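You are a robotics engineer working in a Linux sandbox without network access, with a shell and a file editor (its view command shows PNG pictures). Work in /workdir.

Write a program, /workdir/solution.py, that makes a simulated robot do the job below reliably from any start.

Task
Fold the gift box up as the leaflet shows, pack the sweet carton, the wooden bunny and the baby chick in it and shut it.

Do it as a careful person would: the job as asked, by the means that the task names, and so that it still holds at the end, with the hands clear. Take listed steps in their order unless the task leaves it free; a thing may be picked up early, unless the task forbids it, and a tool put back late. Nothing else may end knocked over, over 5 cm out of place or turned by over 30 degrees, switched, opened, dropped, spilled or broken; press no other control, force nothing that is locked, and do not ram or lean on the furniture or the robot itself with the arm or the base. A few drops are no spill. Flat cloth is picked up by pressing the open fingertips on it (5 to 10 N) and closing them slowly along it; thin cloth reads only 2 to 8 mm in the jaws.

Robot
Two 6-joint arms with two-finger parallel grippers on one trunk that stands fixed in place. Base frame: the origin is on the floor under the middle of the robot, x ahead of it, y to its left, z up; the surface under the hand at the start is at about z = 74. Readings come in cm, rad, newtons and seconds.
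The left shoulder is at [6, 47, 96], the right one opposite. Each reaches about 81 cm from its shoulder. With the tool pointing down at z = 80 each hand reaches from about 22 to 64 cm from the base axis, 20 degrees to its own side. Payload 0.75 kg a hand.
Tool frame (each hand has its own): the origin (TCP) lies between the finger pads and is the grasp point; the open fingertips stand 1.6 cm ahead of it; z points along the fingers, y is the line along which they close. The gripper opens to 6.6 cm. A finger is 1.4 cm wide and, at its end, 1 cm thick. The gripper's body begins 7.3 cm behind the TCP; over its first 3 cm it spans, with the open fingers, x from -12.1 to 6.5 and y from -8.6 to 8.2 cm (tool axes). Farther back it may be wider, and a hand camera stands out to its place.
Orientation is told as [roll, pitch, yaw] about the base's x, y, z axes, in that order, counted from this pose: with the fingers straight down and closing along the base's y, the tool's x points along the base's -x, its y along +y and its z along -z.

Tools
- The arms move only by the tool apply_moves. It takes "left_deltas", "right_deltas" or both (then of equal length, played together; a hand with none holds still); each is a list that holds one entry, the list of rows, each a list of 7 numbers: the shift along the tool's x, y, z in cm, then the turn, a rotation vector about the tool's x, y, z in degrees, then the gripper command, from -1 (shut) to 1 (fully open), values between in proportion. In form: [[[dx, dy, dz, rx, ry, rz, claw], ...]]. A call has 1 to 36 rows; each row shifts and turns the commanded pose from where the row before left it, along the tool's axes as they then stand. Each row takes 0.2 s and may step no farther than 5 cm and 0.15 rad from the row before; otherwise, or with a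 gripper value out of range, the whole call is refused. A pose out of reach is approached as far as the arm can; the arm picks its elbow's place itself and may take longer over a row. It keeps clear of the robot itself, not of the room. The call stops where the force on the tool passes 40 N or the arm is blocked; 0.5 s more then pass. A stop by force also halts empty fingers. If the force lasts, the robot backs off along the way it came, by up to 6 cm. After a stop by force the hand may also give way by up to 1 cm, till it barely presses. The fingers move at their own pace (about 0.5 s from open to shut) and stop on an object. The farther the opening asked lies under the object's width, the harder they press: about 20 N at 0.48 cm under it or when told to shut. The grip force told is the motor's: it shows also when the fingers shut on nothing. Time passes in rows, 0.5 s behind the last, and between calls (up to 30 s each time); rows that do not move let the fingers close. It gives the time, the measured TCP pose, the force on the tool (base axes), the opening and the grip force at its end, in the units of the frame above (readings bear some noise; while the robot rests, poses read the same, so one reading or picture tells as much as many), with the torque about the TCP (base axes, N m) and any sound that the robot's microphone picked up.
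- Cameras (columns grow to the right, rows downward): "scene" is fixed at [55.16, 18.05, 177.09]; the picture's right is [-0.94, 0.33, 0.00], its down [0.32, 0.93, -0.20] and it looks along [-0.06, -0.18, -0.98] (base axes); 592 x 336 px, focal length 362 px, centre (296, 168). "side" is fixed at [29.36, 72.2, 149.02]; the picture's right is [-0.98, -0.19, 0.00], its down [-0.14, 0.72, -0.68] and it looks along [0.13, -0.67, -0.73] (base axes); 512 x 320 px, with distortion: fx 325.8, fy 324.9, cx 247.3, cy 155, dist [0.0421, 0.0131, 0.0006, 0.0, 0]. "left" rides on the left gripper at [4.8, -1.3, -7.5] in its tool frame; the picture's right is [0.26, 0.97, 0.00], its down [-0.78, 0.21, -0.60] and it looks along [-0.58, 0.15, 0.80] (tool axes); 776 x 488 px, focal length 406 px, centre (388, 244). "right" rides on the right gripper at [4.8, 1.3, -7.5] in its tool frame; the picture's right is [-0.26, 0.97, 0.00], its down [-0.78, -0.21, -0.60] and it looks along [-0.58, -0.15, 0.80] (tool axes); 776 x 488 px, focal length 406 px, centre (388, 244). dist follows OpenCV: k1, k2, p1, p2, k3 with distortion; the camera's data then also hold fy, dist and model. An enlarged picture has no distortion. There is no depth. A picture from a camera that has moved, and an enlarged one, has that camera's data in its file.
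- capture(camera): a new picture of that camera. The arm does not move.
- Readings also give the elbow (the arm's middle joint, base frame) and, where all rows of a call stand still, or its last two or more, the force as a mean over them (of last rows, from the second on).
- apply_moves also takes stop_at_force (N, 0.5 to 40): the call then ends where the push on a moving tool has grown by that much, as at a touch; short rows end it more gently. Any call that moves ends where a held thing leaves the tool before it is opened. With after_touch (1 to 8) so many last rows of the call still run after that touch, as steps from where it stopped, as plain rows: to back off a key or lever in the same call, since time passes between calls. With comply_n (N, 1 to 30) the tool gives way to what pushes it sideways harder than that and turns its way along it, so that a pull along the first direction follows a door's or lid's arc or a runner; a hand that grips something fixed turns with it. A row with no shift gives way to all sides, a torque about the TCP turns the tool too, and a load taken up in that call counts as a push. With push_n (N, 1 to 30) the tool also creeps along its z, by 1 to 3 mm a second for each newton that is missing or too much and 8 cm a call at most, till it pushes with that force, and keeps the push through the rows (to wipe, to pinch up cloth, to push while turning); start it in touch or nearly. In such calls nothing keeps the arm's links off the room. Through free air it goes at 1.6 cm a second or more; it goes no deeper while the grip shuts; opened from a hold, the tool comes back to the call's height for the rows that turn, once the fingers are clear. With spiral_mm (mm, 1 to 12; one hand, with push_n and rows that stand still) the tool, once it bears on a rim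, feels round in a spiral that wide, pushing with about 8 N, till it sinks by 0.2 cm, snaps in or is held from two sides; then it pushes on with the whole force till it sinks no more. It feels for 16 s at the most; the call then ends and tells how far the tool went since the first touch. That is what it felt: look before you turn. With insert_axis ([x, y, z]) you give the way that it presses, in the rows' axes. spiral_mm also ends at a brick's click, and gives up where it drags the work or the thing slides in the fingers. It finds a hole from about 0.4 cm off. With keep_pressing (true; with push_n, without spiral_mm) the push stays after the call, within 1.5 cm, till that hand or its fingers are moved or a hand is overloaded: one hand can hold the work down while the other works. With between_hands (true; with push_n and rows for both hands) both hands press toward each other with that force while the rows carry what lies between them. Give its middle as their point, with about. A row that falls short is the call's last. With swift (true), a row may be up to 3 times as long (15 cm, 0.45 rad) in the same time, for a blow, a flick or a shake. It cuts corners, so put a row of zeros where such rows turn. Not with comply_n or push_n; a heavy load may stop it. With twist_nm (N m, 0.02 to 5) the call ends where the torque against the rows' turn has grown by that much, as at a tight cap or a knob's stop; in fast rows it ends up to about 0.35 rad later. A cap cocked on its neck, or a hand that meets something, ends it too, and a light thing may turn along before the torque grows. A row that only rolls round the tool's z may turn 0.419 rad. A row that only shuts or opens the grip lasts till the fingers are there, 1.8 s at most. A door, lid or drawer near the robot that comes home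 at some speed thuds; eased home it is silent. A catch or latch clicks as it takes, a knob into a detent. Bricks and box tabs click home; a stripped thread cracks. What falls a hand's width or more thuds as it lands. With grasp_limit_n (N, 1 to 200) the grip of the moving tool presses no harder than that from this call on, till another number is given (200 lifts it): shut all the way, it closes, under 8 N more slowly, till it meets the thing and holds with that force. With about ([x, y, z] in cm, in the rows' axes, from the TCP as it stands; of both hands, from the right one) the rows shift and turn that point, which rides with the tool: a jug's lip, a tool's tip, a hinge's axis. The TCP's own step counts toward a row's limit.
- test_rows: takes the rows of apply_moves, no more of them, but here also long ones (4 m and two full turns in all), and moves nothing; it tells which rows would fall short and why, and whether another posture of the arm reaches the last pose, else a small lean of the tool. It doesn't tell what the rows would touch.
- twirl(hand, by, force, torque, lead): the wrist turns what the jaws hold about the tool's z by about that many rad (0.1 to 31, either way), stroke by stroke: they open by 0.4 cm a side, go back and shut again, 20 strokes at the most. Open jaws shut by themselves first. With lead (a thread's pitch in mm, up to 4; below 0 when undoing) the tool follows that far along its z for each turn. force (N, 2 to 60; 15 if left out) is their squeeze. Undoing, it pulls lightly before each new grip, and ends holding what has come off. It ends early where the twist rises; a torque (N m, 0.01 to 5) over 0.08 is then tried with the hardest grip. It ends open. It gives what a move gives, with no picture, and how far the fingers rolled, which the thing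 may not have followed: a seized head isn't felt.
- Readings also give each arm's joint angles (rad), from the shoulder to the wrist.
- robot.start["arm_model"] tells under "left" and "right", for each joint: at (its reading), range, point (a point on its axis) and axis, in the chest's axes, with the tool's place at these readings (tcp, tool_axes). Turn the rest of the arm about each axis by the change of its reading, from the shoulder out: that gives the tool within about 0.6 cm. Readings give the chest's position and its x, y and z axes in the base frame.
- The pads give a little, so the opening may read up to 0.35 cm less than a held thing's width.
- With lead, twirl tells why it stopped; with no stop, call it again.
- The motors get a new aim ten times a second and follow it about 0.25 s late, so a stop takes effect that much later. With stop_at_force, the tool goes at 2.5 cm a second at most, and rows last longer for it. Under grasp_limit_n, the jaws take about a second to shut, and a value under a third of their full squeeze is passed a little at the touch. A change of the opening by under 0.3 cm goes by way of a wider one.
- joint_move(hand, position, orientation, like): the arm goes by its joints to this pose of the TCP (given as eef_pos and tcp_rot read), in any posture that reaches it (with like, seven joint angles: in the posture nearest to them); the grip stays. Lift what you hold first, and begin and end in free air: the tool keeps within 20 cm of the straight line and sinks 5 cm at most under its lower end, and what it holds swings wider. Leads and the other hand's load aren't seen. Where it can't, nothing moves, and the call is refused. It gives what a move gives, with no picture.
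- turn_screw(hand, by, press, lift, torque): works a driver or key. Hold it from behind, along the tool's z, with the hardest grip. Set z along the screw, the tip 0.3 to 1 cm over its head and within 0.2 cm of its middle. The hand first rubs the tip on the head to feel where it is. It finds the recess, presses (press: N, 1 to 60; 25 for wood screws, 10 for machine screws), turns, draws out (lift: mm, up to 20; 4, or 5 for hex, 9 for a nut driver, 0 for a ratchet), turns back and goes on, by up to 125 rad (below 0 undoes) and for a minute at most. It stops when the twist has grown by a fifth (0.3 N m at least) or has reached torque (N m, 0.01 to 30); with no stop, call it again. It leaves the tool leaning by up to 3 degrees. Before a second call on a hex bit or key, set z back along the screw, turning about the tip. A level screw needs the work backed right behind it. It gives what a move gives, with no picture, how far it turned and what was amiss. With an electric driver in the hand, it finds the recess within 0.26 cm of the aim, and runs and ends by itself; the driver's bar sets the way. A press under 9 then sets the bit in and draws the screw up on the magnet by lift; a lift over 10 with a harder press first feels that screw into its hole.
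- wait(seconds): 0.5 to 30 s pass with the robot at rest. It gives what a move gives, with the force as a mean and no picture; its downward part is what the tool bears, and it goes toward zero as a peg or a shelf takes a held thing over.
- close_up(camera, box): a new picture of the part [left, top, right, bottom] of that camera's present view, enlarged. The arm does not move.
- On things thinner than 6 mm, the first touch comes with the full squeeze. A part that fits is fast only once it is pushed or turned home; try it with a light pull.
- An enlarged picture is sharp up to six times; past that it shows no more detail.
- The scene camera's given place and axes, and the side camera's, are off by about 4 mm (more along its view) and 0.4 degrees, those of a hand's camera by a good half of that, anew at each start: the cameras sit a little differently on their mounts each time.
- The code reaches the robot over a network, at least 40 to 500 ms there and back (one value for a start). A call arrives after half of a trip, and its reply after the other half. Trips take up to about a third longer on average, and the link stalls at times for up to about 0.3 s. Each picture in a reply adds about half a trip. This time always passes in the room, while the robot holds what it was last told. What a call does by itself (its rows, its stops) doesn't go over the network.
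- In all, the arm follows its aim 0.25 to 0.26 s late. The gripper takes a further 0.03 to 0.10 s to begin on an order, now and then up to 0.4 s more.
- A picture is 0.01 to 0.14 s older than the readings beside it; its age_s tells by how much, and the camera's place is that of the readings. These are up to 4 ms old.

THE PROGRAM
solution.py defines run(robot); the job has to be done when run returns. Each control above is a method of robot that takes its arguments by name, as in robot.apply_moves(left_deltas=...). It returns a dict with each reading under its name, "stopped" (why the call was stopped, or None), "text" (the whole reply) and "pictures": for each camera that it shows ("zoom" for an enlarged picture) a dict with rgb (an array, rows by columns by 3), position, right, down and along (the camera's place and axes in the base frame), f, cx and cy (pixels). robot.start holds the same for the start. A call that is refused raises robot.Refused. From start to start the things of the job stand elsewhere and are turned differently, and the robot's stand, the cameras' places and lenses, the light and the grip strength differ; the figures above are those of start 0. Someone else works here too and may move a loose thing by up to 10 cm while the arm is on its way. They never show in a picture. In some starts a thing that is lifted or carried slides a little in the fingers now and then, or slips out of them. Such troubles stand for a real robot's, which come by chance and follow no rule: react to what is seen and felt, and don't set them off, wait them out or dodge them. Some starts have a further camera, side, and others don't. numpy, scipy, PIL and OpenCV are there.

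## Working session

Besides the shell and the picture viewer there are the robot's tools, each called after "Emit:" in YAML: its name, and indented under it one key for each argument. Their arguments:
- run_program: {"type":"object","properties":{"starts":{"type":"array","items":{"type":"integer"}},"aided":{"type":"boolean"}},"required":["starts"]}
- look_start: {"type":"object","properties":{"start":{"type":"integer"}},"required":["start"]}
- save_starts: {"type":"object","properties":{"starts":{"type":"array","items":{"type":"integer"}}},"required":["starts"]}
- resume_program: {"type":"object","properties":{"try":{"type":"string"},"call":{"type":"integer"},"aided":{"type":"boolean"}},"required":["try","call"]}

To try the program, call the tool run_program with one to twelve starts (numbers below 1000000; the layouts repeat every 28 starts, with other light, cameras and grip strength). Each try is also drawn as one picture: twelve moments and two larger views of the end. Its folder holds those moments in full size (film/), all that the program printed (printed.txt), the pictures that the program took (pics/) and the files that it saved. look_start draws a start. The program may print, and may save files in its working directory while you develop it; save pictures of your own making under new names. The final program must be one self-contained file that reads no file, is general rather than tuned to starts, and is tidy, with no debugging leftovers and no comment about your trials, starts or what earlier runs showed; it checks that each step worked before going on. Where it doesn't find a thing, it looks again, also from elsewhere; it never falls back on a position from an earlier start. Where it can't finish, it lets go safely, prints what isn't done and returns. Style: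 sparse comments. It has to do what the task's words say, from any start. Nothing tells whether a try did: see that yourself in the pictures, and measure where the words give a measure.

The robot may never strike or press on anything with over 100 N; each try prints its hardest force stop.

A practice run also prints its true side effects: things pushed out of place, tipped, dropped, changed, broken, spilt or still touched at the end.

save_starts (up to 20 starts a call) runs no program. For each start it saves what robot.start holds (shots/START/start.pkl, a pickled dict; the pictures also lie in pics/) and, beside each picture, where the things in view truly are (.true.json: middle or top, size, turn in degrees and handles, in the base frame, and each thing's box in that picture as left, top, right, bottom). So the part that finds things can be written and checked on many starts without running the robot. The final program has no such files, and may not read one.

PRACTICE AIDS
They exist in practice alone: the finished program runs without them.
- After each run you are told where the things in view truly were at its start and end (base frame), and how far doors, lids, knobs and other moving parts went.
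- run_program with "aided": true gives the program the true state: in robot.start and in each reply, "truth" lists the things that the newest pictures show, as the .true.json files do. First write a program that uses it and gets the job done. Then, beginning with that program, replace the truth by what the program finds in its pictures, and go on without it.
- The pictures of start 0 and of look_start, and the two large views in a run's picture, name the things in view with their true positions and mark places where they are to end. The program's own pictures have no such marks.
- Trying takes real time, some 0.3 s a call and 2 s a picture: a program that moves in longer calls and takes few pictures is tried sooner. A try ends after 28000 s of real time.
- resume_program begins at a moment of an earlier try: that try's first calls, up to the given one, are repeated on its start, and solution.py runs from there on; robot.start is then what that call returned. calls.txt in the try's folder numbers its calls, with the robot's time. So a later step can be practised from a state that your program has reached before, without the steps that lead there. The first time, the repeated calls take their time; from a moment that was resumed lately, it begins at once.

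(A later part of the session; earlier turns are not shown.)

```bash
cd /workdir && cat m_task.py
```

```text
from m_plan import *

# ---------------------------------------------------------------- folding
PRELOADS = (3.6, 4.4, 3.0)
# each gift's way into the box, as y there and height over its final place; the bunny shoves the carton aside to make room
WAYS_IN = {"carton": [(-3.8, 1.5), (-3.8, 0)], "bunny": [(1.3, 1.5), (1.3, 0.3), (-0.45, 0.3), (0, 0.3), (0, 0)], "chick": [(4.5, 1.4), (3.95, 0.2), (3.95, 0)]}


def rim_stance(p, inward, edge, tilt, lean, camera):
    """The pose with the lowest corner of the shut fingers' back at p, facing an edge of the card.

    The tool tilts along the edge and leans away from the card; its camera looks along the edge (1) or against it (-1)."""
    R = tool_axes(-Z, cross(camera * edge, -Z))
    R = turn(cross(inward, Z), lean) @ turn(cross(Z, edge), tilt) @ R
    return p - R[:, 1] * np.sign(R[:, 1] @ inward) - 0.7 * R[:, 0] * np.sign(R[:, 0] @ edge), R


def side_wall(h):
    return tuple(f"{h} {part}" for part in ("outer", "top", "inner", "front ear", "back ear"))


class Folder(Planner):
    def __init__(self, robot):
        super().__init__(robot)
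        self.bent = {}

    def pressing(self, kind, g, seeds, spread, force, grip=-1, limit=6.5):
        """Ways to press the blank on the table: a place and a stance."""
        def plan(x, y, *stance):
            R = self.stance(g, *stance)
            return way(self.at(g, x, min(y, limit), CARD) + Z * bear(R, Z, gap_of(grip)), R, grip, -force * Z), ("floor", *side_wall(g)[:3])
        return Hold(kind, plan, seeds, spread, force)

    def on_floor(self, g):
        """Ways to press the floor with both open fingertips, so that the blank can't turn."""
        def plan(x, y, heading, lean):
            R = turn(Z, -SIDE[g] * heading) @ self.stance(g, -lean, 0, 0)
            return way(self.at(g, x, min(y, 6.5), CARD) + Z * bear(R, Z), R, 1, -20 * Z), ("floor", "front", *side_wall(g)[:3])
        return Hold("floor", plan, [(-1, 2, 55, 35), (-1, 5, 70, 47), (0, 2, 20, 30)], (1.5, 2, 12, 8), 20)

    def on_flap(self, g):
        return self.pressing("flap", g, [(0, 18.5, 0, 17, -90), (0, 18.5, 0, 35, 90)], (0, 0.5, 0, 8, 0), 18, 1, 19.5)

    def on_front(self, g):
        """Ways to pinch the standing front wall."""
        def plan(y, out, camera):
            R = self.stance(g, 0, out, camera)
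            return way(self.box.folded({"front": 91}).point([-WIDE - 3.6, SIDE[g] * min(y, 5.5), 0], "front"), R, grip_of(3)), ("front",)
        now, upright = (box.point([-WIDE - 4.8, 0, 0], "front") for box in (self.box, self.box.folded({"front": 91})))
        return Hold("front", plan, [(2.8, 35, -90), (4, 30, 90), (1.4, 33, -90)], (1, 7, 0), 7, pinch=True, entry=now - upright)

    def on_tuck(self, g):
        """Ways to pinch the standing tuck flap."""
        def plan(out, aside, camera):
            c, s = polar(out)
            R = tool_axes(self.box.vector([-c, -SIDE[g] * s, 0], "tuck"), self.box.vector([0, 0, -SIDE[g] * camera], "tuck"))
            return way(self.box.point([TUCK_AT + 2.0, SIDE[g] * aside, 0], "tuck"), R, 0), ("tuck", "lid")
        return Hold("tuck", plan, [(35, 4, 1), (55, 5, 1), (55, 5, -1)], (12, 0.5, 0), 2, pinch=True)

    def behind(self, g):
        """Ways to set a finger behind the box, so that it can't slide away."""
        def plan(y, height, *stance):
            R, n = self.stance(g, *stance), -self.box.vector(Z, "back")
            return way(self.box.point([WIDE + height, SIDE[g] * y, 0], "back") + n * (0.1 + bear(R, n)), R, -1), ("back", "lid")
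        return Hold("behind", plan, [(3, 3.5, 45, 65, camera) for camera in (0, 90, 180)], (1, 0.5, 8, 6, 30), 0)

    def catch_edge(self, h, p, R, inward, more=0.0):
        """Sets the shut fingertips on the table and slides them to p, against an edge. Gives how far from p it was felt, and the force on it."""
        arm, preload = self.arms[h], PRELOADS[(self.attempt - 1) % len(PRELOADS)] + more
        self.travel(h, p - 1.1 * inward + Z, R, -1)
        self.settle(h)
        self.move(h, way(p - 1.1 * inward, speed=3), way(push=-4 * Z))
        level = p + (arm.pose[0] - p) * Z
        self.move(h, way(level, push=preload * inward - 4 * Z, speed=2), *[way(push=preload * inward - f * Z) for f in (3, 2.5)])
        for down in (1.5, 0.5, -0.5):  # rubber that sticks on the table slides once it presses less
            if (arm.pose[0] - p) @ inward > -0.45:
                break
            self.move(h, way(push=preload * inward - down * Z))
        error = level - p + np.interp((arm.pose[0] - p) @ inward, (-1.1, -0.4, 0, 0.6), (-0.7, 0, 0, 0.6)) * inward
        self.move(h, way(p + error, push=preload * inward - 1.5 * Z))
        return error, preload

    def lift_back(self, h):
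        """Raises back wall, lid and tuck flap as one, by the flap's side edge."""
        inward, ahead = self.along(h, 0, -1, 0), self.box.vector(X)

        def pose(a, tilt):
            c, s = polar(a)
            ce, se = polar(a + min(a / 4, 3))
            R = turn(self.box.vector([ce, 0, se]), -SIDE[h] * np.interp(a, (0, 2, 10, 20, 36), (-4, 9, 14, 16, 35))) @ self.stance(h, -tilt, 0, 0)
            return self.at(h, WIDE + 17.7 * c, 7.84, 17.7 * s) - R[:, 1] * np.sign(R[:, 1] @ inward) + 0.7 * R[:, 0] * np.sign(R[:, 0] @ ahead), R

        def plan(tilt):
            return [(way(*pose(a, tilt), -1), self.box.folded({"back": b, "lid": b / 4}), ("tuck", "lid")) for a, b in ((0, 0), (3, 2), (20, 17), (44, 38))]

        def act(tilt):
            # a first short lift leaves the edge off the table, where the fingers get a safe hold of it
            for top, seconds in ((20, 2), (44, 6))[bool(self.box["back"] > 3):]:
                error, preload = self.catch_edge(h, *pose(0, tilt), inward, 0.8 * (top < 40))
                arc = [way(pose(a, tilt)[0] + error, pose(a, tilt)[1], push=preload * inward, speed=12) for a in (0.5, 1.2, 2, 3, 6, 10, 15, 20, 25, 30, 35, 40, 44) if a <= top]
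                self.move(h, *arc)
                self.wait(seconds)
                self.move(h, *arc[-2:-5:-1], way(), way(arc[-4][0] - 2.5 * inward))
            return {"back": 18, "lid": 4}
        return Step(h, plan, [(14,)], (4,), act, self.on_floor(OTHER[h]))

    def bend_back(self, h, angle):
        """Hooks the shut fingers behind the tuck flap and bends the back wall over."""
        now = self.box["back"]
        start = max(now - 14, 5)
        deep, rest = 7.84 - min(2.84, 17.8 * np.radians(now - start) * 0.8), max(0.6 * angle - 14, start)

        def pose(a, y, *option):
            c, s = polar(a)
            stance = (np.interp(a, (start, angle), ends) for ends in zip(option[:3], option[3:]))
            return self.at(h, WIDE + 17.8 * c + 0.9 * s, y, 17.8 * s - 0.9 * c), self.stance(h, *stance)

        def plan(*option):
            return [(way(*pose(start, y, *option), -1), self.box, touched) for y, touched in ((10.5, ()), (deep, ("tuck", "lid")))] + \
                   [(way(*pose(a + 6, 5, *option), -1), self.box.folded({"back": a, "lid": 9}), ("tuck", "lid")) for a in np.linspace(now + 10, angle, 5)]

        def act(*option):
            self.travel(h, *pose(start, 10.5, *option), -1)
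            self.move(h, way(*pose(start, deep, *option), speed=8), *[way(*pose(a, 5, *option), speed=12) for a in np.linspace(start, angle + 6, 14)[1:]])
            self.wait(8 if angle > 100 else 5)
            self.bent["back"] = angle
            self.move(h, *[way(*pose(a, 5, *option), speed=12) for a in np.linspace(angle, rest, 8)], way(*pose(rest, 11, *option)))
            return {"back": 0.58 * angle, "lid": 5}
        if now < 40:
            return Step(h, plan, [(0, 48, 90, 0, 48, 90)], (8, 2, 15, 8, 6, 20), act, self.on_flap(OTHER[h]))
        return Step(h, plan, [(0, 40, 60, 0, 20, 30), (0, 40, 0, 0, 25, 0)], (8, 4, 25, 8, 8, 25), act, self.on_flap(OTHER[h]))

    def carry(self, h, place):
        """Moves the box by its standing tuck flap."""
        boxes = [self.box.placed(at) for at in np.linspace(self.box.state[:3], place, 7)]

        def pose(box, out, aside, back=0.0):
            c, s = polar(out)
            R = tool_axes(box.vector([-c, -SIDE[h] * s, 0], "tuck"), box.vector([0, 0, -SIDE[h]], "tuck"))
            return box.point([TUCK_AT + 1.0, SIDE[h] * aside, 0], "tuck") - back * R[:, 2], R

        def plan(*option):
            return [(way(*pose(box, *option), 0), box, ("tuck", "lid")) for box in boxes[::3]]

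        def act(*option):
            path = [pose(box, *option) for box in boxes]
            self.travel(h, *pose(self.box, *option, 7), 1)
            self.confirm()
            self.move(h, way(*path[0], speed=8), way(grip=-1), way(), way(), way())
            self.carrying = True
            self.move(h, *[way(p + 3 * Z, R, speed=6) for p, R in path], way(), way())
            self.carrying, self.box = False, boxes[-1]
            self.move(h, way(*path[-1], speed=4), way(), way(grip=1), way(), way(), way(*pose(self.box, *option, 7), speed=8))
            return {}
        return Step(h, plan, [(30, 4), (55, 5)], (12, 0.5), act)

    def lift_front(self, h):
        """Raises the front wall by its edge."""
        forward, edge = self.box.vector(X), self.along(h, 0, 1, 0)

        def pose(a, aside, tilt, camera):
            c, s = polar(a)
            r = np.interp(a, (30, 62), (5.98, 4.8))
            return rim_stance(self.at(h, -WIDE - r * c - 0.1 * s, aside, r * s), forward, edge, tilt, np.interp(a, (0, 6, 17), (-4, 10, 16)), camera)

        def plan(*option):
            return [(way(*pose(a, *option), -1), self.box.folded({"front": a}), ("front",)) for a in (0, 6, 17, 50, 95)]

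        def act(*option):
            def arc(*angles):
                error, preload = self.catch_edge(h, *pose(0, *option), forward)
                self.move(h, *[way(pose(a, *option)[0] + error, pose(a, *option)[1], push=np.interp(a, (45, 72), (preload, 0)) * forward, speed=8) for a in angles])
            # a first short lift leaves the edge off the table, where the fingers get a safe hold of it
            arc(2, 4, 6, 11, 17, 24)
            self.wait(2)
            self.move(h, way(), way(pose(0, *option)[0] - 0.8 * forward + 1.5 * Z, pose(0, *option)[1]))
            arc(2, 4, 6, 11, 17, 25, *np.linspace(33, 100, 11))
            self.wait(5)
            self.move(h, way(self.at(h, -9, option[0], 5.2), speed=8), way(self.at(h, -9.5, option[0], 7)))
            return {"front": 50}
        hold = self.pressing("far floor", OTHER[h], [(2, 3, -22, 30, 182)], (0.7, 0.5, 7, 7, 20), 18)
        return Step(h, plan, [(3.5, 11, 1), (3.5, 11, -1)], (0.4, 3, 0), act, hold)

    def bend(self, h, name, spot, angle, seeds, spread, hold):
        """Pushes a panel over at a spot on its back and keeps it there a while, so that it springs back to stand square."""
        now = self.box[name]

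        def pose(a, *option):
            R = self.stance(h, *(np.interp(a, (45, 148), ends) for ends in zip(option[:3], option[-3:])))
            box = self.box.folded({name: a})
            n = -box.vector(Z, name)
            overhang = 1.2 * np.clip(R[:, 2] @ n, 0, 0.6)  # the panel's free edge then rides on the finger's flank
            return box.point([spot[0], SIDE[h] * spot[1], 0], name) + n * (0.1 + overhang + bear(R, n)), R

        def plan(*option):
            return [(way(*pose(now - 22, *option), -1), self.box, ())] + [(way(*pose(a, *option), -1), self.box.folded({name: a}), (name,)) for a in np.linspace(now, angle, 7)]

        def act(*option):
            self.travel(h, *pose(now - 22, *option), -1)
            self.move(h, *[way(*pose(a, *option), speed=6) for a in np.linspace(now - 22, angle, 18)[1:]])
            self.wait(8)
            self.bent[name] = angle
            self.move(h, *[way(*pose(a, *option), speed=8) for a in np.linspace(angle, 67, 7)[1:]])
            return {name: 0.59 * angle}
        return Step(h, plan, seeds, spread, act, hold)

    def bend_front(self, h, angle):
        return self.bend(h, "front", (-WIDE - 4.8, 2.2), angle, [(-22, 12, 90)], (6, 8, 20), self.on_flap(OTHER[h]))

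    def fold_ear(self, h, wall, angle):
        x, seeds = (8.3, [(3, 45, 82, -24, 59, 70)]) if wall == "back" else (-8.3, [(-15, 8, 135, -7, 9, 185), (-18, 38, 40, -12, 62, 76)])
        return self.bend(h, f"{h} {wall} ear", (x, EAR_AT + 3.9), angle, seeds, (10, 10, 30) * 2, self.on_front(OTHER[h]))

    def fold_wing(self, h, angle):
        seeds = [(4, 68, 150, -50, 69, 182), (5, 60, 85, -45, 59, -80)]
        return self.bend(h, f"{h} wing", (16.8, WING_AT + 4.1), angle, seeds, (10, 8, 30) * 2, self.on_tuck(OTHER[h]))

    def square_back(self, h):
        """Pulls the back wall upright by its ear."""
        name = f"{h} back ear"
        boxes = [self.box.folded({"back": a, name: 90}) for a in (self.box["back"], 90)]

        def pose(box, tilt, camera, back=0):
            R = self.stance(h, 90 - box["back"] - tilt, 0, camera)
            return box.point([8.4, SIDE[h] * (EAR_AT + 3.6), 0], name) - back * R[:, 2], R

        def plan(*option):
            return [(way(*pose(box, *option), grip_of(2)), box, (name, f"{h} front ear")) for box in boxes]

        def act(*option):
            self.travel(h, *pose(boxes[0], *option, 5), grip_of(3))
            self.move(h, way(*pose(boxes[0], *option), speed=6), *[way(grip=-1)] * 4)
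            self.move(h, way(*pose(boxes[1], *option), push=-4 * Z, speed=2), *[way(push=-4 * Z)] * 15)
            self.move(h, way(), *[way(grip=grip_of(3))] * 3, way(*pose(boxes[1], *option, 5), speed=8))
            return {"back": 85, name: 90}
        return Step(h, plan, [(45, 0), (38, 180)], (6, 0), act, self.on_front(OTHER[h]))

    def rolled(self, h, outer, over):
        top = min(0.7 * over, 90)
        return self.box.folded({f"{h} outer": outer, f"{h} top": top, f"{h} inner": over - top})

    def lift_side(self, h):
        """Bends a side flap's free end up by its edge."""
        inward, edge = self.along(h, 0, -1, 0), -self.box.vector(X)

        def pose(a, x, tilt):
            c, s = polar(a)
            return rim_stance(self.at(h, x, 15.4 + 5.98 * c, 5.98 * s), inward, edge, np.interp(a, (2, 20), (7, tilt)), np.interp(a, (0, 9, 33), (-4, 10, 25)), -1)

        def plan(*option):
            return [(way(*pose(a, *option), -1), self.rolled(h, 0, a), (f"{h} inner",)) for a in (0, 20, 33, 62)]

        def act(*option):
            error, preload = self.catch_edge(h, *pose(0, *option), inward)
            self.move(h, *[way(pose(a, *option)[0] + error + np.interp(a, (0, 14), (0, 0.4)) * inward, pose(a, *option)[1], push=-preload * self.along(h, 0, *polar(a)), speed=8)
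                           for a in (2, 5, 9, 19, 33, 48, 62)])
            self.wait(4)
            self.move(h, way(*pose(45, *option), speed=8), way(pose(30, *option)[0] - 3 * inward))
            return {f"{h} top": 5, f"{h} inner": 23}
        return Step(h, plan, [(0, 0)], (0.4, 5), act, self.on_front(OTHER[h]))

    def on_side(self, h, box, lean, gap, reach, x, tilt, camera=0):
        """The pose with the inner finger on the back of a side wall's free end, that far from its crease."""
        inward, inner = self.along(h, 0, -1, 0), f"{h} inner"
        R = turn(cross(inward, Z), lean) @ self.stance(h, -tilt, 0, camera)
        n, out = -box.vector(Z, inner), -R[:, 1] * np.sign(R[:, 1] @ inward)
        under = (5.8 - reach) * np.tan(np.radians(np.clip(90 - lean - box[f"{h} outer"] - box.over(h), 0, 35)))
        p = box.point([x, SIDE[h] * (INNER_AT + reach), 0], inner) + n * (0.1 + under + bear(R, n, -1)) + (0.5 + gap / 2) * out
        return p, R, grip_of(gap)

    def raise_side(self, h):
        """Gets under a side wall's lifted end and pushes the wall up against the ears."""
        inward, over = self.along(h, 0, -1, 0), self.box.over(h)
        boxes = [self.rolled(h, *a) for a in ((10, over + 28), (24, max(over + 28, 54)), (44, 63), (66, 68), (89, 80), (62, 62), (40, 36))]

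        def entry(x, tilt, late):
            R = self.on_side(h, self.box, 28, 0, 0, x, tilt)[1]
            edges = [self.rolled(h, 0, over + a).point([x, SIDE[h] * 21.4, 0], f"{h} inner") for a in (0, 10, 22)]
            under = R[:, 2] * min(edges[0][2] - TABLE - 0.65, 1.6) / -R[2, 2] - R[:, 1] * np.sign(R[:, 1] @ inward) + 0.3 * inward
            return [way(edges[0] + under - 1.8 * inward, R, -1)] + [way(edge + under, speed=4) for edge in edges]

        def course(x, tilt, late):
            return [way(*self.on_side(h, box, lean, 0, reach, x, np.interp(box[f"{h} outer"], (0, 90), (tilt, late))), speed=6)
                    for box, lean, reach in zip(boxes, (28, 26, 22, 20, 20, 20, 22), (3.6, 3, 2.8, 2.6, 2.6, 2.6, 2.6))]

        def plan(*option):
            return [(point, box, side_wall(h)) for point, box in zip(entry(*option)[:1] + course(*option), [self.box] + boxes)]

        def act(*option):
            self.travel(h, *entry(*option)[0][:3])
            self.move(h, *entry(*option), *course(*option)[:5], *[way()] * 15)
            self.move(h, *course(*option)[5:])
            return {f"{h} outer": 48, f"{h} top": 10, f"{h} inner": 28}
        return Step(h, plan, [(0, 0, 28)], (0.4, 5, 4), act, self.on_front(OTHER[h]))

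    def roll_side(self, h):
        """Pushes a raised side wall against the ears, creases its top flat, rolls it over and draws its tabs into their slots between the fingers."""
        inward = self.along(h, 0, -1, 0)
        outer, top, inner = (self.box[name] for name in side_wall(h)[:3])
        # the wall's three folds, the tool's lean and opening, and the finger's place on the inner wall
        course = [(outer, top, inner, 16, 3, 0.7)] + [(a, top + 8, inner + 8, lean, 3, 0.5) for a, lean in ((outer + 4, 16), (max(75, outer), 12), (91, 8))]
        bearing = 4 * (top + inner > 75)  # a wall that was rolled before is carried up by its ridge
        if bearing:
            course = [(a, top, 90 - top, 98 - a, 3, -0.1) for a in (outer, *np.linspace(outer, 91, 3))]
        course += [(90, 25, 65, 0, 3, -0.1)]
        course += [(90, 88, max(a, inner - 30), *rest) for a, *rest in ((22, 9, 2.8, 1.3), (47, 4, 2.4, 2.0), (67, 2, 2, 2.4), (82, 0, 1.5, 2.6), (92, 0, 0.7, 2.5))]
        boxes = [self.box.folded(dict(zip(side_wall(h), c[:3]))) for c in course]

        def path(x, tilt, late, camera):
            poses = [self.on_side(h, box, *c[3:], x, np.interp(c[0], (50, 90), (tilt, late)), camera) for box, c in zip(boxes, course)]
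            return [(poses[0][0] - 2 * boxes[0].vector(Z, f"{h} inner"), *poses[0][1:])] + poses

        def plan(*option):
            return [(way(*pose), box, side_wall(h)) for pose, box in zip(path(*option), [self.box] + boxes)]

        def act(*option):
            poses = path(*option)
            p, R, _ = poses[-1]
            self.travel(h, *poses[0])
            self.settle(h)
            self.move(h, way(*poses[1], speed=4), *[way(*pose, push=bearing * box.vector(Z, f"{h} inner"), speed=5) for pose, box in zip(poses[2:5], boxes[1:])])
            self.move(h, way(*poses[5], push=-(2 + bearing) * Z, speed=2), way(push=inward - 8 * Z), way(push=3 * inward - 16 * Z))
            start = self.arms[h].pose[0]
            for force in (6, 8, 10, 12, 14):
                self.move(h, way(push=force * inward - 21 * Z))
                if (self.arms[h].pose[0] - start) @ inward > 0.45:
                    break
            self.wait(4)
            self.move(h, way(push=4 * inward - 12 * Z), way(push=2 * inward - 5 * Z), way(push=inward - 2 * Z))
            for pose in poses[6:-1]:
                self.move(h, way(*pose, speed=2), way())
                if self.arms[h].pose[0][2] > pose[0][2] + 1.3:
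                    raise Failed("the side wall does not go between the fingers")
            for lift in (0.3, 0.7, 1.2):
                self.move(h, way(p + lift * Z, R, -1, speed=1), *[way()] * 5, grasp_limit_n=10)
                if self.arms[h].gap < 0.8:
                    break
            if 0.3 < self.arms[h].gap < 1.3:
                self.move(h, way(), way(), way(p - 0.9 * Z, push=-6 * Z, speed=2), way(push=-6 * Z), grasp_limit_n=3)
            self.move(h, way(grip=grip_of(2.5), push=-3 * Z), way(), way(p - 4.5 * R[:, 2], speed=8), grasp_limit_n=200)
            return {f"{h} outer": 90, f"{h} top": 88, f"{h} inner": 92}
        return Step(h, plan, [(0, 15, 22, 180), (0.8, 16, 38, 0)], (0.4, 6, 3, 0), act, self.on_front(OTHER[h]))

    def click_side(self, h):
        """Presses a rolled wall down till its tabs click."""
        def pose(x, *stance):
            R = self.stance(h, *stance)
            return self.at(h, x, 8.85, HIGH + 0.3) + Z * bear(R, Z), R

        def plan(*option):
            return [(way(*pose(*option), -1), self.box, side_wall(h)[:3])]

        def act(*option):
            p, R = pose(*option)
            self.travel(h, p + 1.5 * Z, R, -1)
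            self.move(h, way(p, speed=3), way(push=-6 * Z), way(push=-14 * Z), *[way(push=-23 * Z)] * 3)
            self.move(h, way(), way(p + 3 * Z, speed=8))
            return {f"{h} outer": 90, f"{h} top": 90, f"{h} inner": 90}
        return Step(h, plan, [(0, -14, 4, 180), (0, -33, 4, 0)], (0.3, 6, 2, 8), act, self.on_front(OTHER[h]))

    def pack(self, h, gift):
        arm, wide = self.arms[h], grip_of(gift.width + 1.5)

        def poses(ahead, out, flip, pick_ahead, pick_out):
            R = turn(Z, gift.heading + flip - self.box.state[2]) @ self.stance(h, ahead + pick_ahead, out + pick_out, 180)
            S = self.stance(h, ahead, out, 180)
            height, x = 0.25 + bear(R, Z, gift.width + 1.5), 0.5 - 0.6 * polar(flip)[0] * (gift.name == "bunny")
            course = [self.box.point([x, y, 0.1 + max(height, 0.15 + bear(S, Z, gift.width)) + up]) for y, up in WAYS_IN[gift.name]]
            return gift.foot + height * Z, R, [course[0] + 7 * Z] + course, S

        def plan(*option):
            p, R, course, S = poses(*option)
            return [(way(p + up * Z, R, wide), self.box, ()) for up in (0, 8)] + [None] + \
                   [(way(goal, S, grip_of(gift.width)), self.box, ("floor",)) for goal in (course[0], course[1], course[-1])]

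        def set_down(R, course):
            self.travel(h, course[0], R, load=gift.width)
            self.settle(h)
            self.move(h, way(course[1], speed=8))
            if abs(arm.gap - gift.width) > 1.3 or arm.pose[0][2] > course[1][2] + 0.9:
                raise Failed(f"the {gift.name} did not get down")
            self.move(h, *[way(p, speed=3) for p in course[2:]], way())
            self.carrying = False
            self.move(h, way(grip=grip_of(arm.gap + 0.5)), way(), way(), way(course[-1] + 1.2 * Z, speed=3), way(course[1] + 2 * Z), way(course[0], speed=8), grasp_limit_n=200)

        def act(*option):
            p, R, course, S = poses(*option)
            self.travel(h, p + 5.5 * Z, R, wide)
            self.settle(h)
            self.confirm()
            p = p + self.aim(h, gift)
            self.move(h, way(p + 4 * Z, speed=6), way(p), way(), way(grip=-1), *[way()] * 5, grasp_limit_n=14)
            if abs(arm.gap - gift.width) > 1.3:
                raise Failed(f"the {gift.name} is not in the fingers")
            self.carrying = True
            try:
                self.move(h, way(p + 8 * Z, speed=10))
                set_down(S, course)
            except Failed:
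                if self.carrying and arm.gap > 1.5:
                    self.back_out(h)
                    set_down(R, [p + 8 * Z, p + 1.5 * Z, p])
                raise
            self.note({gift.name: Gift(gift.name, [*course[-1][:2], TABLE + CARD], self.box.state[2] - option[2])})
            return {}
        seeds = [(-18, 0, flip, 0, 0) for flip in (0, 180) + (90, 270) * (gift.name == "chick")]
        return Step(h, plan, seeds, (2, 0.7, 0, 2.5, 0.7 if gift.name == "chick" else 1.6), act)

    def fold_tuck(self, h, angle):
        """Pinches the tuck flap from the side and turns it about its crease."""
        now, left = self.box["tuck"], self.box.folded({"tuck": 0.6 * angle})

        def bent(a):
            return self.box.folded({"tuck": a, "lid": self.box["lid"] + min((a - now) / 2, 9)})

        def pose(box, slant, camera, back=0.0):
            c, s = polar(slant)
            R = tool_axes(box.vector([-s, -SIDE[h] * c, 0], "tuck"), box.vector([0, 0, camera], "tuck"))
            return box.point([TUCK_AT + 2.8, SIDE[h] * 5.8, 0], "tuck") - back * R[:, 2], R

        def plan(*option):
            boxes = [bent(a) for a in np.linspace(now, angle, 5)]
            return [(way(*pose(self.box, *option, 5), 0), self.box, ("tuck",))] + [(way(*pose(box, *option), -0.9), box, ("tuck", f"{h} wing")) for box in boxes]

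        def act(*option):
            self.travel(h, *pose(self.box, *option, 5), 0.3)
            self.move(h, way(*pose(self.box, *option), speed=6), *[way(grip=-1)] * 4)
            self.move(h, *[way(*pose(bent(a), *option), speed=5) for a in np.linspace(now, angle, 12)[1:]])
            self.wait(7)
            self.move(h, way(*pose(bent(0.8 * angle), *option), speed=5), way(*pose(left, *option)), *[way(grip=-0.4)] * 3, way(*pose(left, *option, 6), speed=8))
            return {"tuck": 0.59 * angle}
        return Step(h, plan, [(17, 1), (17, -1)], (10, 0), act, self.behind(OTHER[h]))

    def shut_lid(self, h):
        """Brings the lid down with a finger on the tuck flap, which it bends in, and then with the other one on the lid."""
        back, tuck, total = self.box["back"], self.box["tuck"], self.box["back"] + self.box["lid"]
        course = [(total, tuck - 25), (total, tuck), (total + 14, tuck + 16)] + [c for c in [(122, 98), (138, 112), (148, 113), (157, 111)] if c[0] > total + 18]
        boxes, ends = ([self.box.folded({"lid": a - back, "tuck": t}) for a, t in part] for part in (course, ((167, 100), (180, 90))))

        def path(y, out, first, last, camera):
            poses = []
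            for box, (a, _) in zip(boxes, course):
                R, n = self.stance(h, np.interp(a, (100, 150), (first, last)), out, camera), -box.vector(Z, "tuck")
                rear = R[:, 1] * np.sign(R[:, 1] @ self.box.vector(X))
                p = box.point([TUCK_AT + 2.7, SIDE[h] * y, 0], "tuck") + n * (0.1 + 0.7 * abs(R[:, 0] @ n) + max(n @ rear, 0))
                poses.append((p + 2.25 * rear, R, grip_of(4.5)))
            return poses + [(box.point([TUCK_AT - 4.2, SIDE[h] * y, 0], "lid") + Z * (0.1 + 0.7 * abs(R[2, 0])) - 3.2 * rear, R, grip_of(6.4)) for box in ends]

        def plan(*option):
            return [(way(*pose), box, ("tuck", "lid")) for pose, box in zip(path(*option), [self.box] + boxes[1:] + ends)]

        def act(*option):
            poses = path(*option)
            self.travel(h, *poses[0])
            for pose in poses[1:]:
                self.move(h, way(*pose, speed=4))
            self.move(h, way(push=-6 * Z), way(push=-10 * Z))
            self.wait(10)
            self.move(h, way(poses[-1][0] + 5 * Z, speed=5))
            return {"lid": 178 - back, "tuck": 90}
        return Step(h, plan, [(0, 25, 0, -12, 90), (0, 25, 0, -12, -90)], (1, 8, 8, 4, 0), act, self.behind(OTHER[h]))
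```

```bash
cd /workdir && cat m_core.py m_motion.py
```

```text
import math
import re
from collections import Counter
from contextlib import suppress
from functools import cache, lru_cache

import cv2
import numpy as np
from scipy.ndimage import map_coordinates
from scipy.optimize import least_squares
from scipy.spatial.transform import Rotation

TABLE = 74.0
HANDS = ("left", "right")
TIP = 1.6  # fingertips ahead of the TCP
X, Y, Z = np.eye(3)
DOWN = np.diag([-1.0, 1.0, -1.0])
JOINTS = [0, 1, 3, 4, 5, 6]
LAG = np.array([4.8, 2.8, 8.8, 3.6, 2.3, 5.6]) / 1000  # joint friction, as the angle by which a joint trails
LAG_LOADED = np.array([0.0, 1.4, 0.0, 0.0, 0.0, 0.0]) / 1000  # this and the next two: rad for each N m
GIVE = np.array([12.0, 3.5, 5.0, 40.0, 9.0, 40.0]) / 1000
SAG = np.array([0.0, 2.9, 2.0, 10.0, 8.0, 0.0]) / 1000


class Failed(Exception):
    pass


def unit(v):
    v = np.asarray(v, float)
    return v / np.linalg.norm(v, axis=-1, keepdims=True)


def rot(v):
    return cv2.Rodrigues(np.asarray(v, float))[0]


def turn(axis, degrees):
    return rot(np.asarray(axis, float) * np.radians(degrees))


def rotvec(R):
    return Rotation.from_matrix(R).as_rotvec()


def from_rpy(rpy):
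    return Rotation.from_euler("xyz", rpy).as_matrix() @ DOWN


def cross(a, b):
    return np.array([a[1] * b[2] - a[2] * b[1], a[2] * b[0] - a[0] * b[2], a[0] * b[1] - a[1] * b[0]])


def tool_axes(along, closing):
    z = along / math.hypot(*along)
    x = cross(closing, z)
    x = x / math.hypot(*x)
    return np.array([x, cross(z, x), z]).T


class Arm:
    """Kinematics of one arm. True poses are those of the fingertips, with the joints' offsets added."""

    def __init__(self, name, start):
        m = start["arm_model"][name]
        chest = np.array([0.0, 0.0, round(start["chest position"][2], 1)])
        self.name = name
        self.at = np.array(m["at"])[JOINTS]
        self.points = np.array(m["point"])[JOINTS] + chest
        self.axes = unit(np.array(m["axis"])[JOINTS])
        self.limits = np.array(m["range"])[JOINTS]
        self.R = Rotation.from_matrix(np.array(m["tool_axes"]).T).as_matrix()
        self.tip = np.array(m["tcp"]) + chest + TIP * self.R[:, 2]
        self.offset = np.zeros(6)
        self.measure()
        self.grip = 1.0
        self.read(start)
        self.reset()
        self.sent, self.lessons = (self.raw[0] + [0.15, 0.05, 0.9], DOWN), 0
        cam = start["pictures"][name]
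        axes = self.raw[1].T @ np.column_stack([cam["right"], cam["down"], cam["along"]])
        self.told_mount = np.array([4.8, -1.3 if name == "left" else 1.3, -7.5 - TIP]), Rotation.from_matrix(axes).as_matrix()
        self.mount = self.told_mount

    def measure(self):
        tip, _, P, A = self.chain(np.zeros(6))
        self.shoulder, self.sense = P[1], np.sign(A[0, 2])
        self.upper, self.fore, self.hand = (np.linalg.norm(v) for v in (P[2] - P[1], P[4] - P[2], tip - P[4]))
        self.crook = math.atan2(*(P[2] - P[1])[::2])

    def read(self, r):
        n = self.name
        R = from_rpy(r[n + "_tcp_rot"])
        self.raw = (np.array(r[n + "_eef_pos"]) + TIP * R[:, 2], R)
        self.q = self.ik(*self.raw, np.array(r[n + "_joint angles"])[JOINTS])[0]
        self.gap = r[n + "_finger_gap"]
        self.force = np.array(r[n + "_force"])

    def reset(self):
        self.sent = self.raw
        self.lead = np.zeros(6)
        self.q_goal = self.q.copy()
        self.push = np.zeros(3)

    def learn(self):
        """Corrects the reckoning of the commanded pose by where a move through free air has left the arm."""
        self.lessons += 1
        miss = self.pose[0] - self.goal[0]
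        if np.linalg.norm(miss) > 0.9:
            self.sent = self.fk(self.q + self.lead - self.slack(self.q, np.zeros(3))[1])
        else:
            self.sent = (self.sent[0] + np.clip(miss, -0.5, 0.5) * max(1 / (self.lessons + 1), 0.15), self.sent[1])

    def slack(self, q, force):
        """How far each joint trails its command, and how far it gives way under the arm's weight and that force."""
        p, _, P, A = self.chain(q)
        masses = np.array([(P[1] + P[2]) / 2, (P[2] + P[4]) / 2, 0.6 * P[4] + 0.4 * p])
        borne = np.array([7.8, 6.9, 8.8]) * (np.arange(6)[:, None] <= [1, 2, 4])
        lever = borne @ masses - borne.sum(1)[:, None] * P
        weight = (lever[:, 0] * A[:, 1] - lever[:, 1] * A[:, 0]) / 100
        return LAG + LAG_LOADED * np.abs(weight), SAG * weight - GIVE * (np.cross(A, p - P) @ force) / 100

    def chain(self, q):
        R, t, P, A = np.eye(3), np.zeros(3), np.empty((6, 3)), np.empty((6, 3))
        for i in range(6):
            P[i], A[i] = R @ self.points[i] + t, R @ self.axes[i]
            R = R @ rot(self.axes[i] * (q[i] - self.at[i]))
            t = P[i] - R @ self.points[i]
        return R @ self.tip + t, R @ self.R, P, A

    def fk(self, q):
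        return self.chain(q)[:2]

    def ik(self, p, R, q):
        q = np.array(q, float)
        for _ in range(25):
            p0, R0, P, A = self.chain(q)
            e = np.r_[p - p0, 20 * cv2.Rodrigues(R @ R0.T)[0].ravel()]
            if np.abs(e).max() < 2e-3:
                break
            J = np.vstack([np.cross(A, p0 - P).T, 20 * A.T])
            d = J.T @ np.linalg.solve(J @ J.T + 0.05 * np.eye(6), e)
            q = np.clip(q + d * min(1.0, 0.4 / np.abs(d).max()), *self.limits.T)
        return q, np.abs(e).max()

    def posture(self, p, R):
        """Joint angles for this pose with the elbow up and the wrist bent down, how far it is out of reach, and the elbow."""
        x, y, z = p - self.hand * R[:, 2] - self.shoulder
        r, heading, a, b = math.hypot(x, y), math.atan2(y, x), self.upper, self.fore
        bend = math.acos(min(max((r * r + z * z - a * a - b * b) / (2 * a * b), -1), 1))
        rise = math.atan2(r, z) - math.atan2(b * math.sin(bend), a + b * math.cos(bend))
        ch, sh, c, s = math.cos(heading), math.sin(heading), math.cos(rise + bend), math.sin(rise + bend)
        W = np.array([[ch * c, sh * c, -s], [-sh, ch, 0], [ch * s, sh * s, c]]) @ R
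        q = np.array([self.sense * heading, rise - self.crook, bend + self.crook, self.sense * math.atan2(W[1, 2], W[0, 2]),
                      math.acos(min(W[2, 2], 1)), self.sense * math.atan2(W[2, 1], -W[2, 0])])
        elbow = self.shoulder + a * np.array([ch * math.sin(rise), sh * math.sin(rise), math.cos(rise)])
        return q, max(math.hypot(r, z) - a - b, 0), elbow

    @property
    def pose(self):
        return self.fk(self.q + self.offset)

    @property
    def goal(self):
        return self.fk(self.q_goal + self.offset)

    def camera(self, q=None):
        p, R = self.fk((self.q if q is None else q) + self.offset)
        return p + R @ self.mount[0], R @ self.mount[1]
from m_room import *
from m_vision import *

# ---------------------------------------------------------------- motion
OTHER = {"left": "right", "right": "left"}
SIDE = {"left": 1, "right": -1}


def way(p=None, R=None, grip=None, push=(0, 0, 0), speed=None):
    """A waypoint: the fingertips' place, the tool's axes, the grip, the force that the tool is to exert, and cm/s."""
    return p, R, grip, np.asarray(push, float), speed


def ease(arm, q, miss):
    """How far a posture is from the joints' limits, a stretched elbow and a straight wrist, on the scale of a clearance."""
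    inside = np.minimum(q - arm.limits[:, 0], arm.limits[:, 1] - q).min()
    return min(8 * inside - 1.2, 40 * inside - 2.5, 8 * (q[2] - 0.35), 10 * abs(q[4]) - 2) - 2 * miss


class Motion:
    def __init__(self, robot):
        self.robot = robot
        self.arms = {h: Arm(h, robot.start) for h in HANDS}
        self.reply = robot.start
        self.box = None
        self.carrying = False
        self.trail = {h: [] for h in HANDS}
        self.clicks = 0
        self.things = np.zeros((0, 4), np.float32)

    def call(self, name, **args):
        r = self.reply = getattr(self.robot, name)(**args)
        if "left_eef_pos" in r:
            for arm in self.arms.values():
                arm.read(r)
        self.clicks += r["text"].count("click")
        return r

    def steps(self, arm, points, start=None):
        """Cuts waypoints into one step (true joint angles, grip, force) for each row."""
        q, grip, push = start or (arm.q_goal + arm.offset, arm.grip, arm.push)
        a = (*arm.fk(q), grip, push, 15)
        out = []
        for w in points:
            b = [old if new is None else new for old, new in zip(a, way(*w))]
            v = rotvec(b[1] @ a[1].T)
            n = max(1, int(np.ceil(max(np.linalg.norm(b[0] - a[0]) / (0.2 * b[4]), np.linalg.norm(v) / 0.1, np.linalg.norm(b[3] - a[3]) / 9) - 1e-3)))
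            for t in np.arange(1, n + 1) / n:
                q, miss = arm.ik(a[0] + (b[0] - a[0]) * t, rot(v * t) @ a[1], q)
                if miss > 0.05:
                    raise Failed(f"the {arm.name} hand can't reach {np.round(b[0], 1)}")
                out.append((q, a[2] + (b[2] - a[2]) * t, a[3] + (b[3] - a[3]) * t))
            a = b
        return out

    def rows(self, arm, steps):
        rows, states = [], []
        q0, (p0, R0), lead, jaws = arm.q_goal, arm.sent, arm.lead, arm.grip
        for q, grip, push in steps:
            q = q - arm.offset
            lag, sag = arm.slack(q, push)
            lead = np.clip(lead + 5 * (q - q0), -lag, lag)
            p, R = arm.fk(q + lead - sag)
            shift, v = R0.T @ (p - TIP * R[:, 2] - p0) + TIP * Z, rotvec(R0.T @ R)
            shift, v = shift / max(1, np.linalg.norm(shift) / 4.95), v / max(1, np.linalg.norm(v) / 0.148)
            R = R0 @ rot(v)
            p = p0 + R0 @ (shift - TIP * Z) + TIP * R[:, 2]
            if abs(grip - jaws) > 0.1 or abs(grip) > 0.999:
                jaws = float(np.clip(grip, -1, 1))
            rows.append([*map(float, shift), *map(float, np.degrees(v)), jaws])
            q0, p0, R0 = q, p, R
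            states.append((q, lead, (p, R), jaws, push))
        return rows, states

    def play(self, plans, **args):
        """Runs steps, the same number for each hand. Card that springs from a finger does not end the move."""
        while n := min(36, *map(len, plans.values())):
            held = {h: (arm.q_goal + arm.offset, arm.grip, arm.push) for h, arm in self.arms.items() if arm.push.any()}
            parts = {h: self.rows(self.arms[h], steps[:n]) for h, steps in plans.items()}
            r = self.call("apply_moves", **{h + "_deltas": [rows] for h, (rows, _) in parts.items()}, **args)
            if row := re.search(r"row (\d+)", r["stopped"] or ""):
                n = min(n, max(int(row[1]), 1))
            for h, (_, states) in parts.items():
                arm = self.arms[h]
                arm.q_goal, arm.lead, arm.sent, arm.grip, arm.push = states[n - 1]
                self.trail[h] += plans[h][:n]
            short = [h for h in plans if f"{h} hand out of reach" in r["text"]]
            for h in HANDS if r["stopped"] else short:
                self.arms[h].reset()
            if short:
                raise Failed(f"the {short[0]} hand fell short")
            if r["stopped"] and (self.carrying or "left the tool" not in r["stopped"]):
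                raise Failed(r["stopped"])
            plans = {h: steps[n - bool(r["stopped"]):] for h, steps in plans.items()}
            if r["stopped"]:
                plans = {h: [step] * min(map(len, plans.values())) for h, step in held.items()} | plans

    def move(self, h, *points, **args):
        self.play({h: self.steps(self.arms[h], points)}, **args)

    def wait(self, seconds):
        self.call("wait", seconds=seconds)

    def back_out(self, h):
        """Takes a hand back along the way that it has come since it left free air."""
        trail = [(q, grip, np.zeros(3)) for q, grip, _ in self.trail[h][::-1]]
        for skipped in (0, 4, 12, max(len(trail) - 1, 0)):
            with suppress(Failed):
                self.play({h: trail[skipped:] + trail[-1:] * 2}, grasp_limit_n=200)
                break
        self.trail[h] = []

    def obstacles(self, h):
        other = self.arms[OTHER[h]]
        return np.concatenate([self.things, arm_cloud(other, *other.goal, other.grip)] + ([box_cloud(self.box)] if self.box else []))

    def swing(self, arm, q0, q1, grip):
        """Steps from one posture to another, by the joints."""
        t = np.linspace(0, 1, 30)
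        poses = [arm.fk(q0 + (q1 - q0) * s) for s in t]
        cost = np.cumsum([0] + [max(np.linalg.norm(b[0] - a[0]) / 4.0, np.linalg.norm(rotvec(b[1] @ a[1].T)) / 0.12, np.abs(q1 - q0).max() / 29 / 0.2)
                                for a, b in zip(poses, poses[1:])]) + 1e-6 * t
        marks = np.r_[np.linspace(0, cost[-1], 2 + int(cost[-1]))[1:-1], np.maximum(cost[-1] - np.array([0.35, 0.08]), cost[-1] * 0.6), cost[-1]]
        return [(q0 + (q1 - q0) * s, grip, np.zeros(3)) for s in np.interp(np.sort(marks), cost, t)]

    def route(self, h, p, R, grip, load=0):
        """Steps through free air to that pose, by the first of some detours that keeps clear of everything."""
        arm = self.arms[h]
        cloud = self.obstacles(h)
        q0, (q1, miss) = arm.q_goal + arm.offset, arm.ik(p, R, arm.posture(p, R)[0])
        if miss > 0.02:
            raise Failed(f"the {h} hand can't reach {np.round(p, 1)}")

        def room_at(q):
            tip, axes, P, _ = arm.chain(q)
            return min(clearance(arm, tip, axes, grip_of(load) if load else grip, cloud, P[2], load > 0), tip[2] - TABLE), tip

        ends = [(q0, *arm.fk(q0)), (q1, p, R)]
        room = [min(room_at(q)[0], 2.0) - 0.1 for q, _, _ in ends]
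        rng = np.random.default_rng(0)
        # a detour leads from either end back along the tool, to the hand's own side, up and toward the robot
        detours = [(0, 0, 0, 0), (0, 0, 6, 0), (6, 0, 0, 0), (5, 0, 8, 0), (10, 0, 0, 0), (0, 10, 6, 0), (3, 12, 5, 4), (5, 0, 16, 0), (6, 14, 12, 0), (6, 22, 16, 0)]
        detours = [np.array([d, d]) for d in detours]
        best = (-np.inf, None, None)
        for i in range(70):
            detour = detours[i] if i < len(detours) else best[2] + rng.normal(size=(2, 4)) * [3, 6, 4, 3] * (rng.random((2, 4)) < 0.5)
            vias = [arm.ik(e - back * A[:, 2] + [-near, SIDE[h] * aside, up], A, q)[0] for (q, e, A), (back, aside, up, near) in zip(ends, detour) if i]
            path = [q0, *vias, q1]
            legs = [self.swing(arm, a, b, grip) for a, b in zip(path, path[1:])]
            steps = [s for leg in legs[:-1] for s in leg[:-3] + leg[-1:]] + legs[-1]
            margin = np.inf
            for q, _, _ in steps:
                near, tip = room_at(q)
                need = min(2.0, *(r + 0.25 * np.linalg.norm(tip - e[1]) for r, e in zip(room, ends)))
                margin = min(margin, near - need)
                if margin < best[0]:
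                    break
            if margin > best[0]:
                best = (margin, steps, detour)
            if best[0] > -0.02 * i:
                break
        if best[0] < -1.2:
            raise Failed(f"the {h} hand has no free way to {np.round(p, 1)}")
        return best[1]

    def travel(self, h, p, R, grip=None, load=0):
        arm = self.arms[h]
        if grip is not None and grip < arm.grip:
            self.play({h: [(arm.q_goal + arm.offset, grip, np.zeros(3))]})
        steps = self.route(h, p, R, arm.grip if grip is None else grip, load)
        self.trail[h] = []
        self.play({h: steps})
        self.trail[h] = steps[-1:]
        arm.learn()

    def settle(self, h, within=0.15):
        arm = self.arms[h]
        for _ in range(3):
            if np.linalg.norm(arm.pose[0] - arm.goal[0]) < within:
                break
            q, arm.q_goal = arm.q_goal + arm.offset, arm.q.copy()
            self.play({h: [(q, arm.grip, np.zeros(3))]})
            arm.learn()
```

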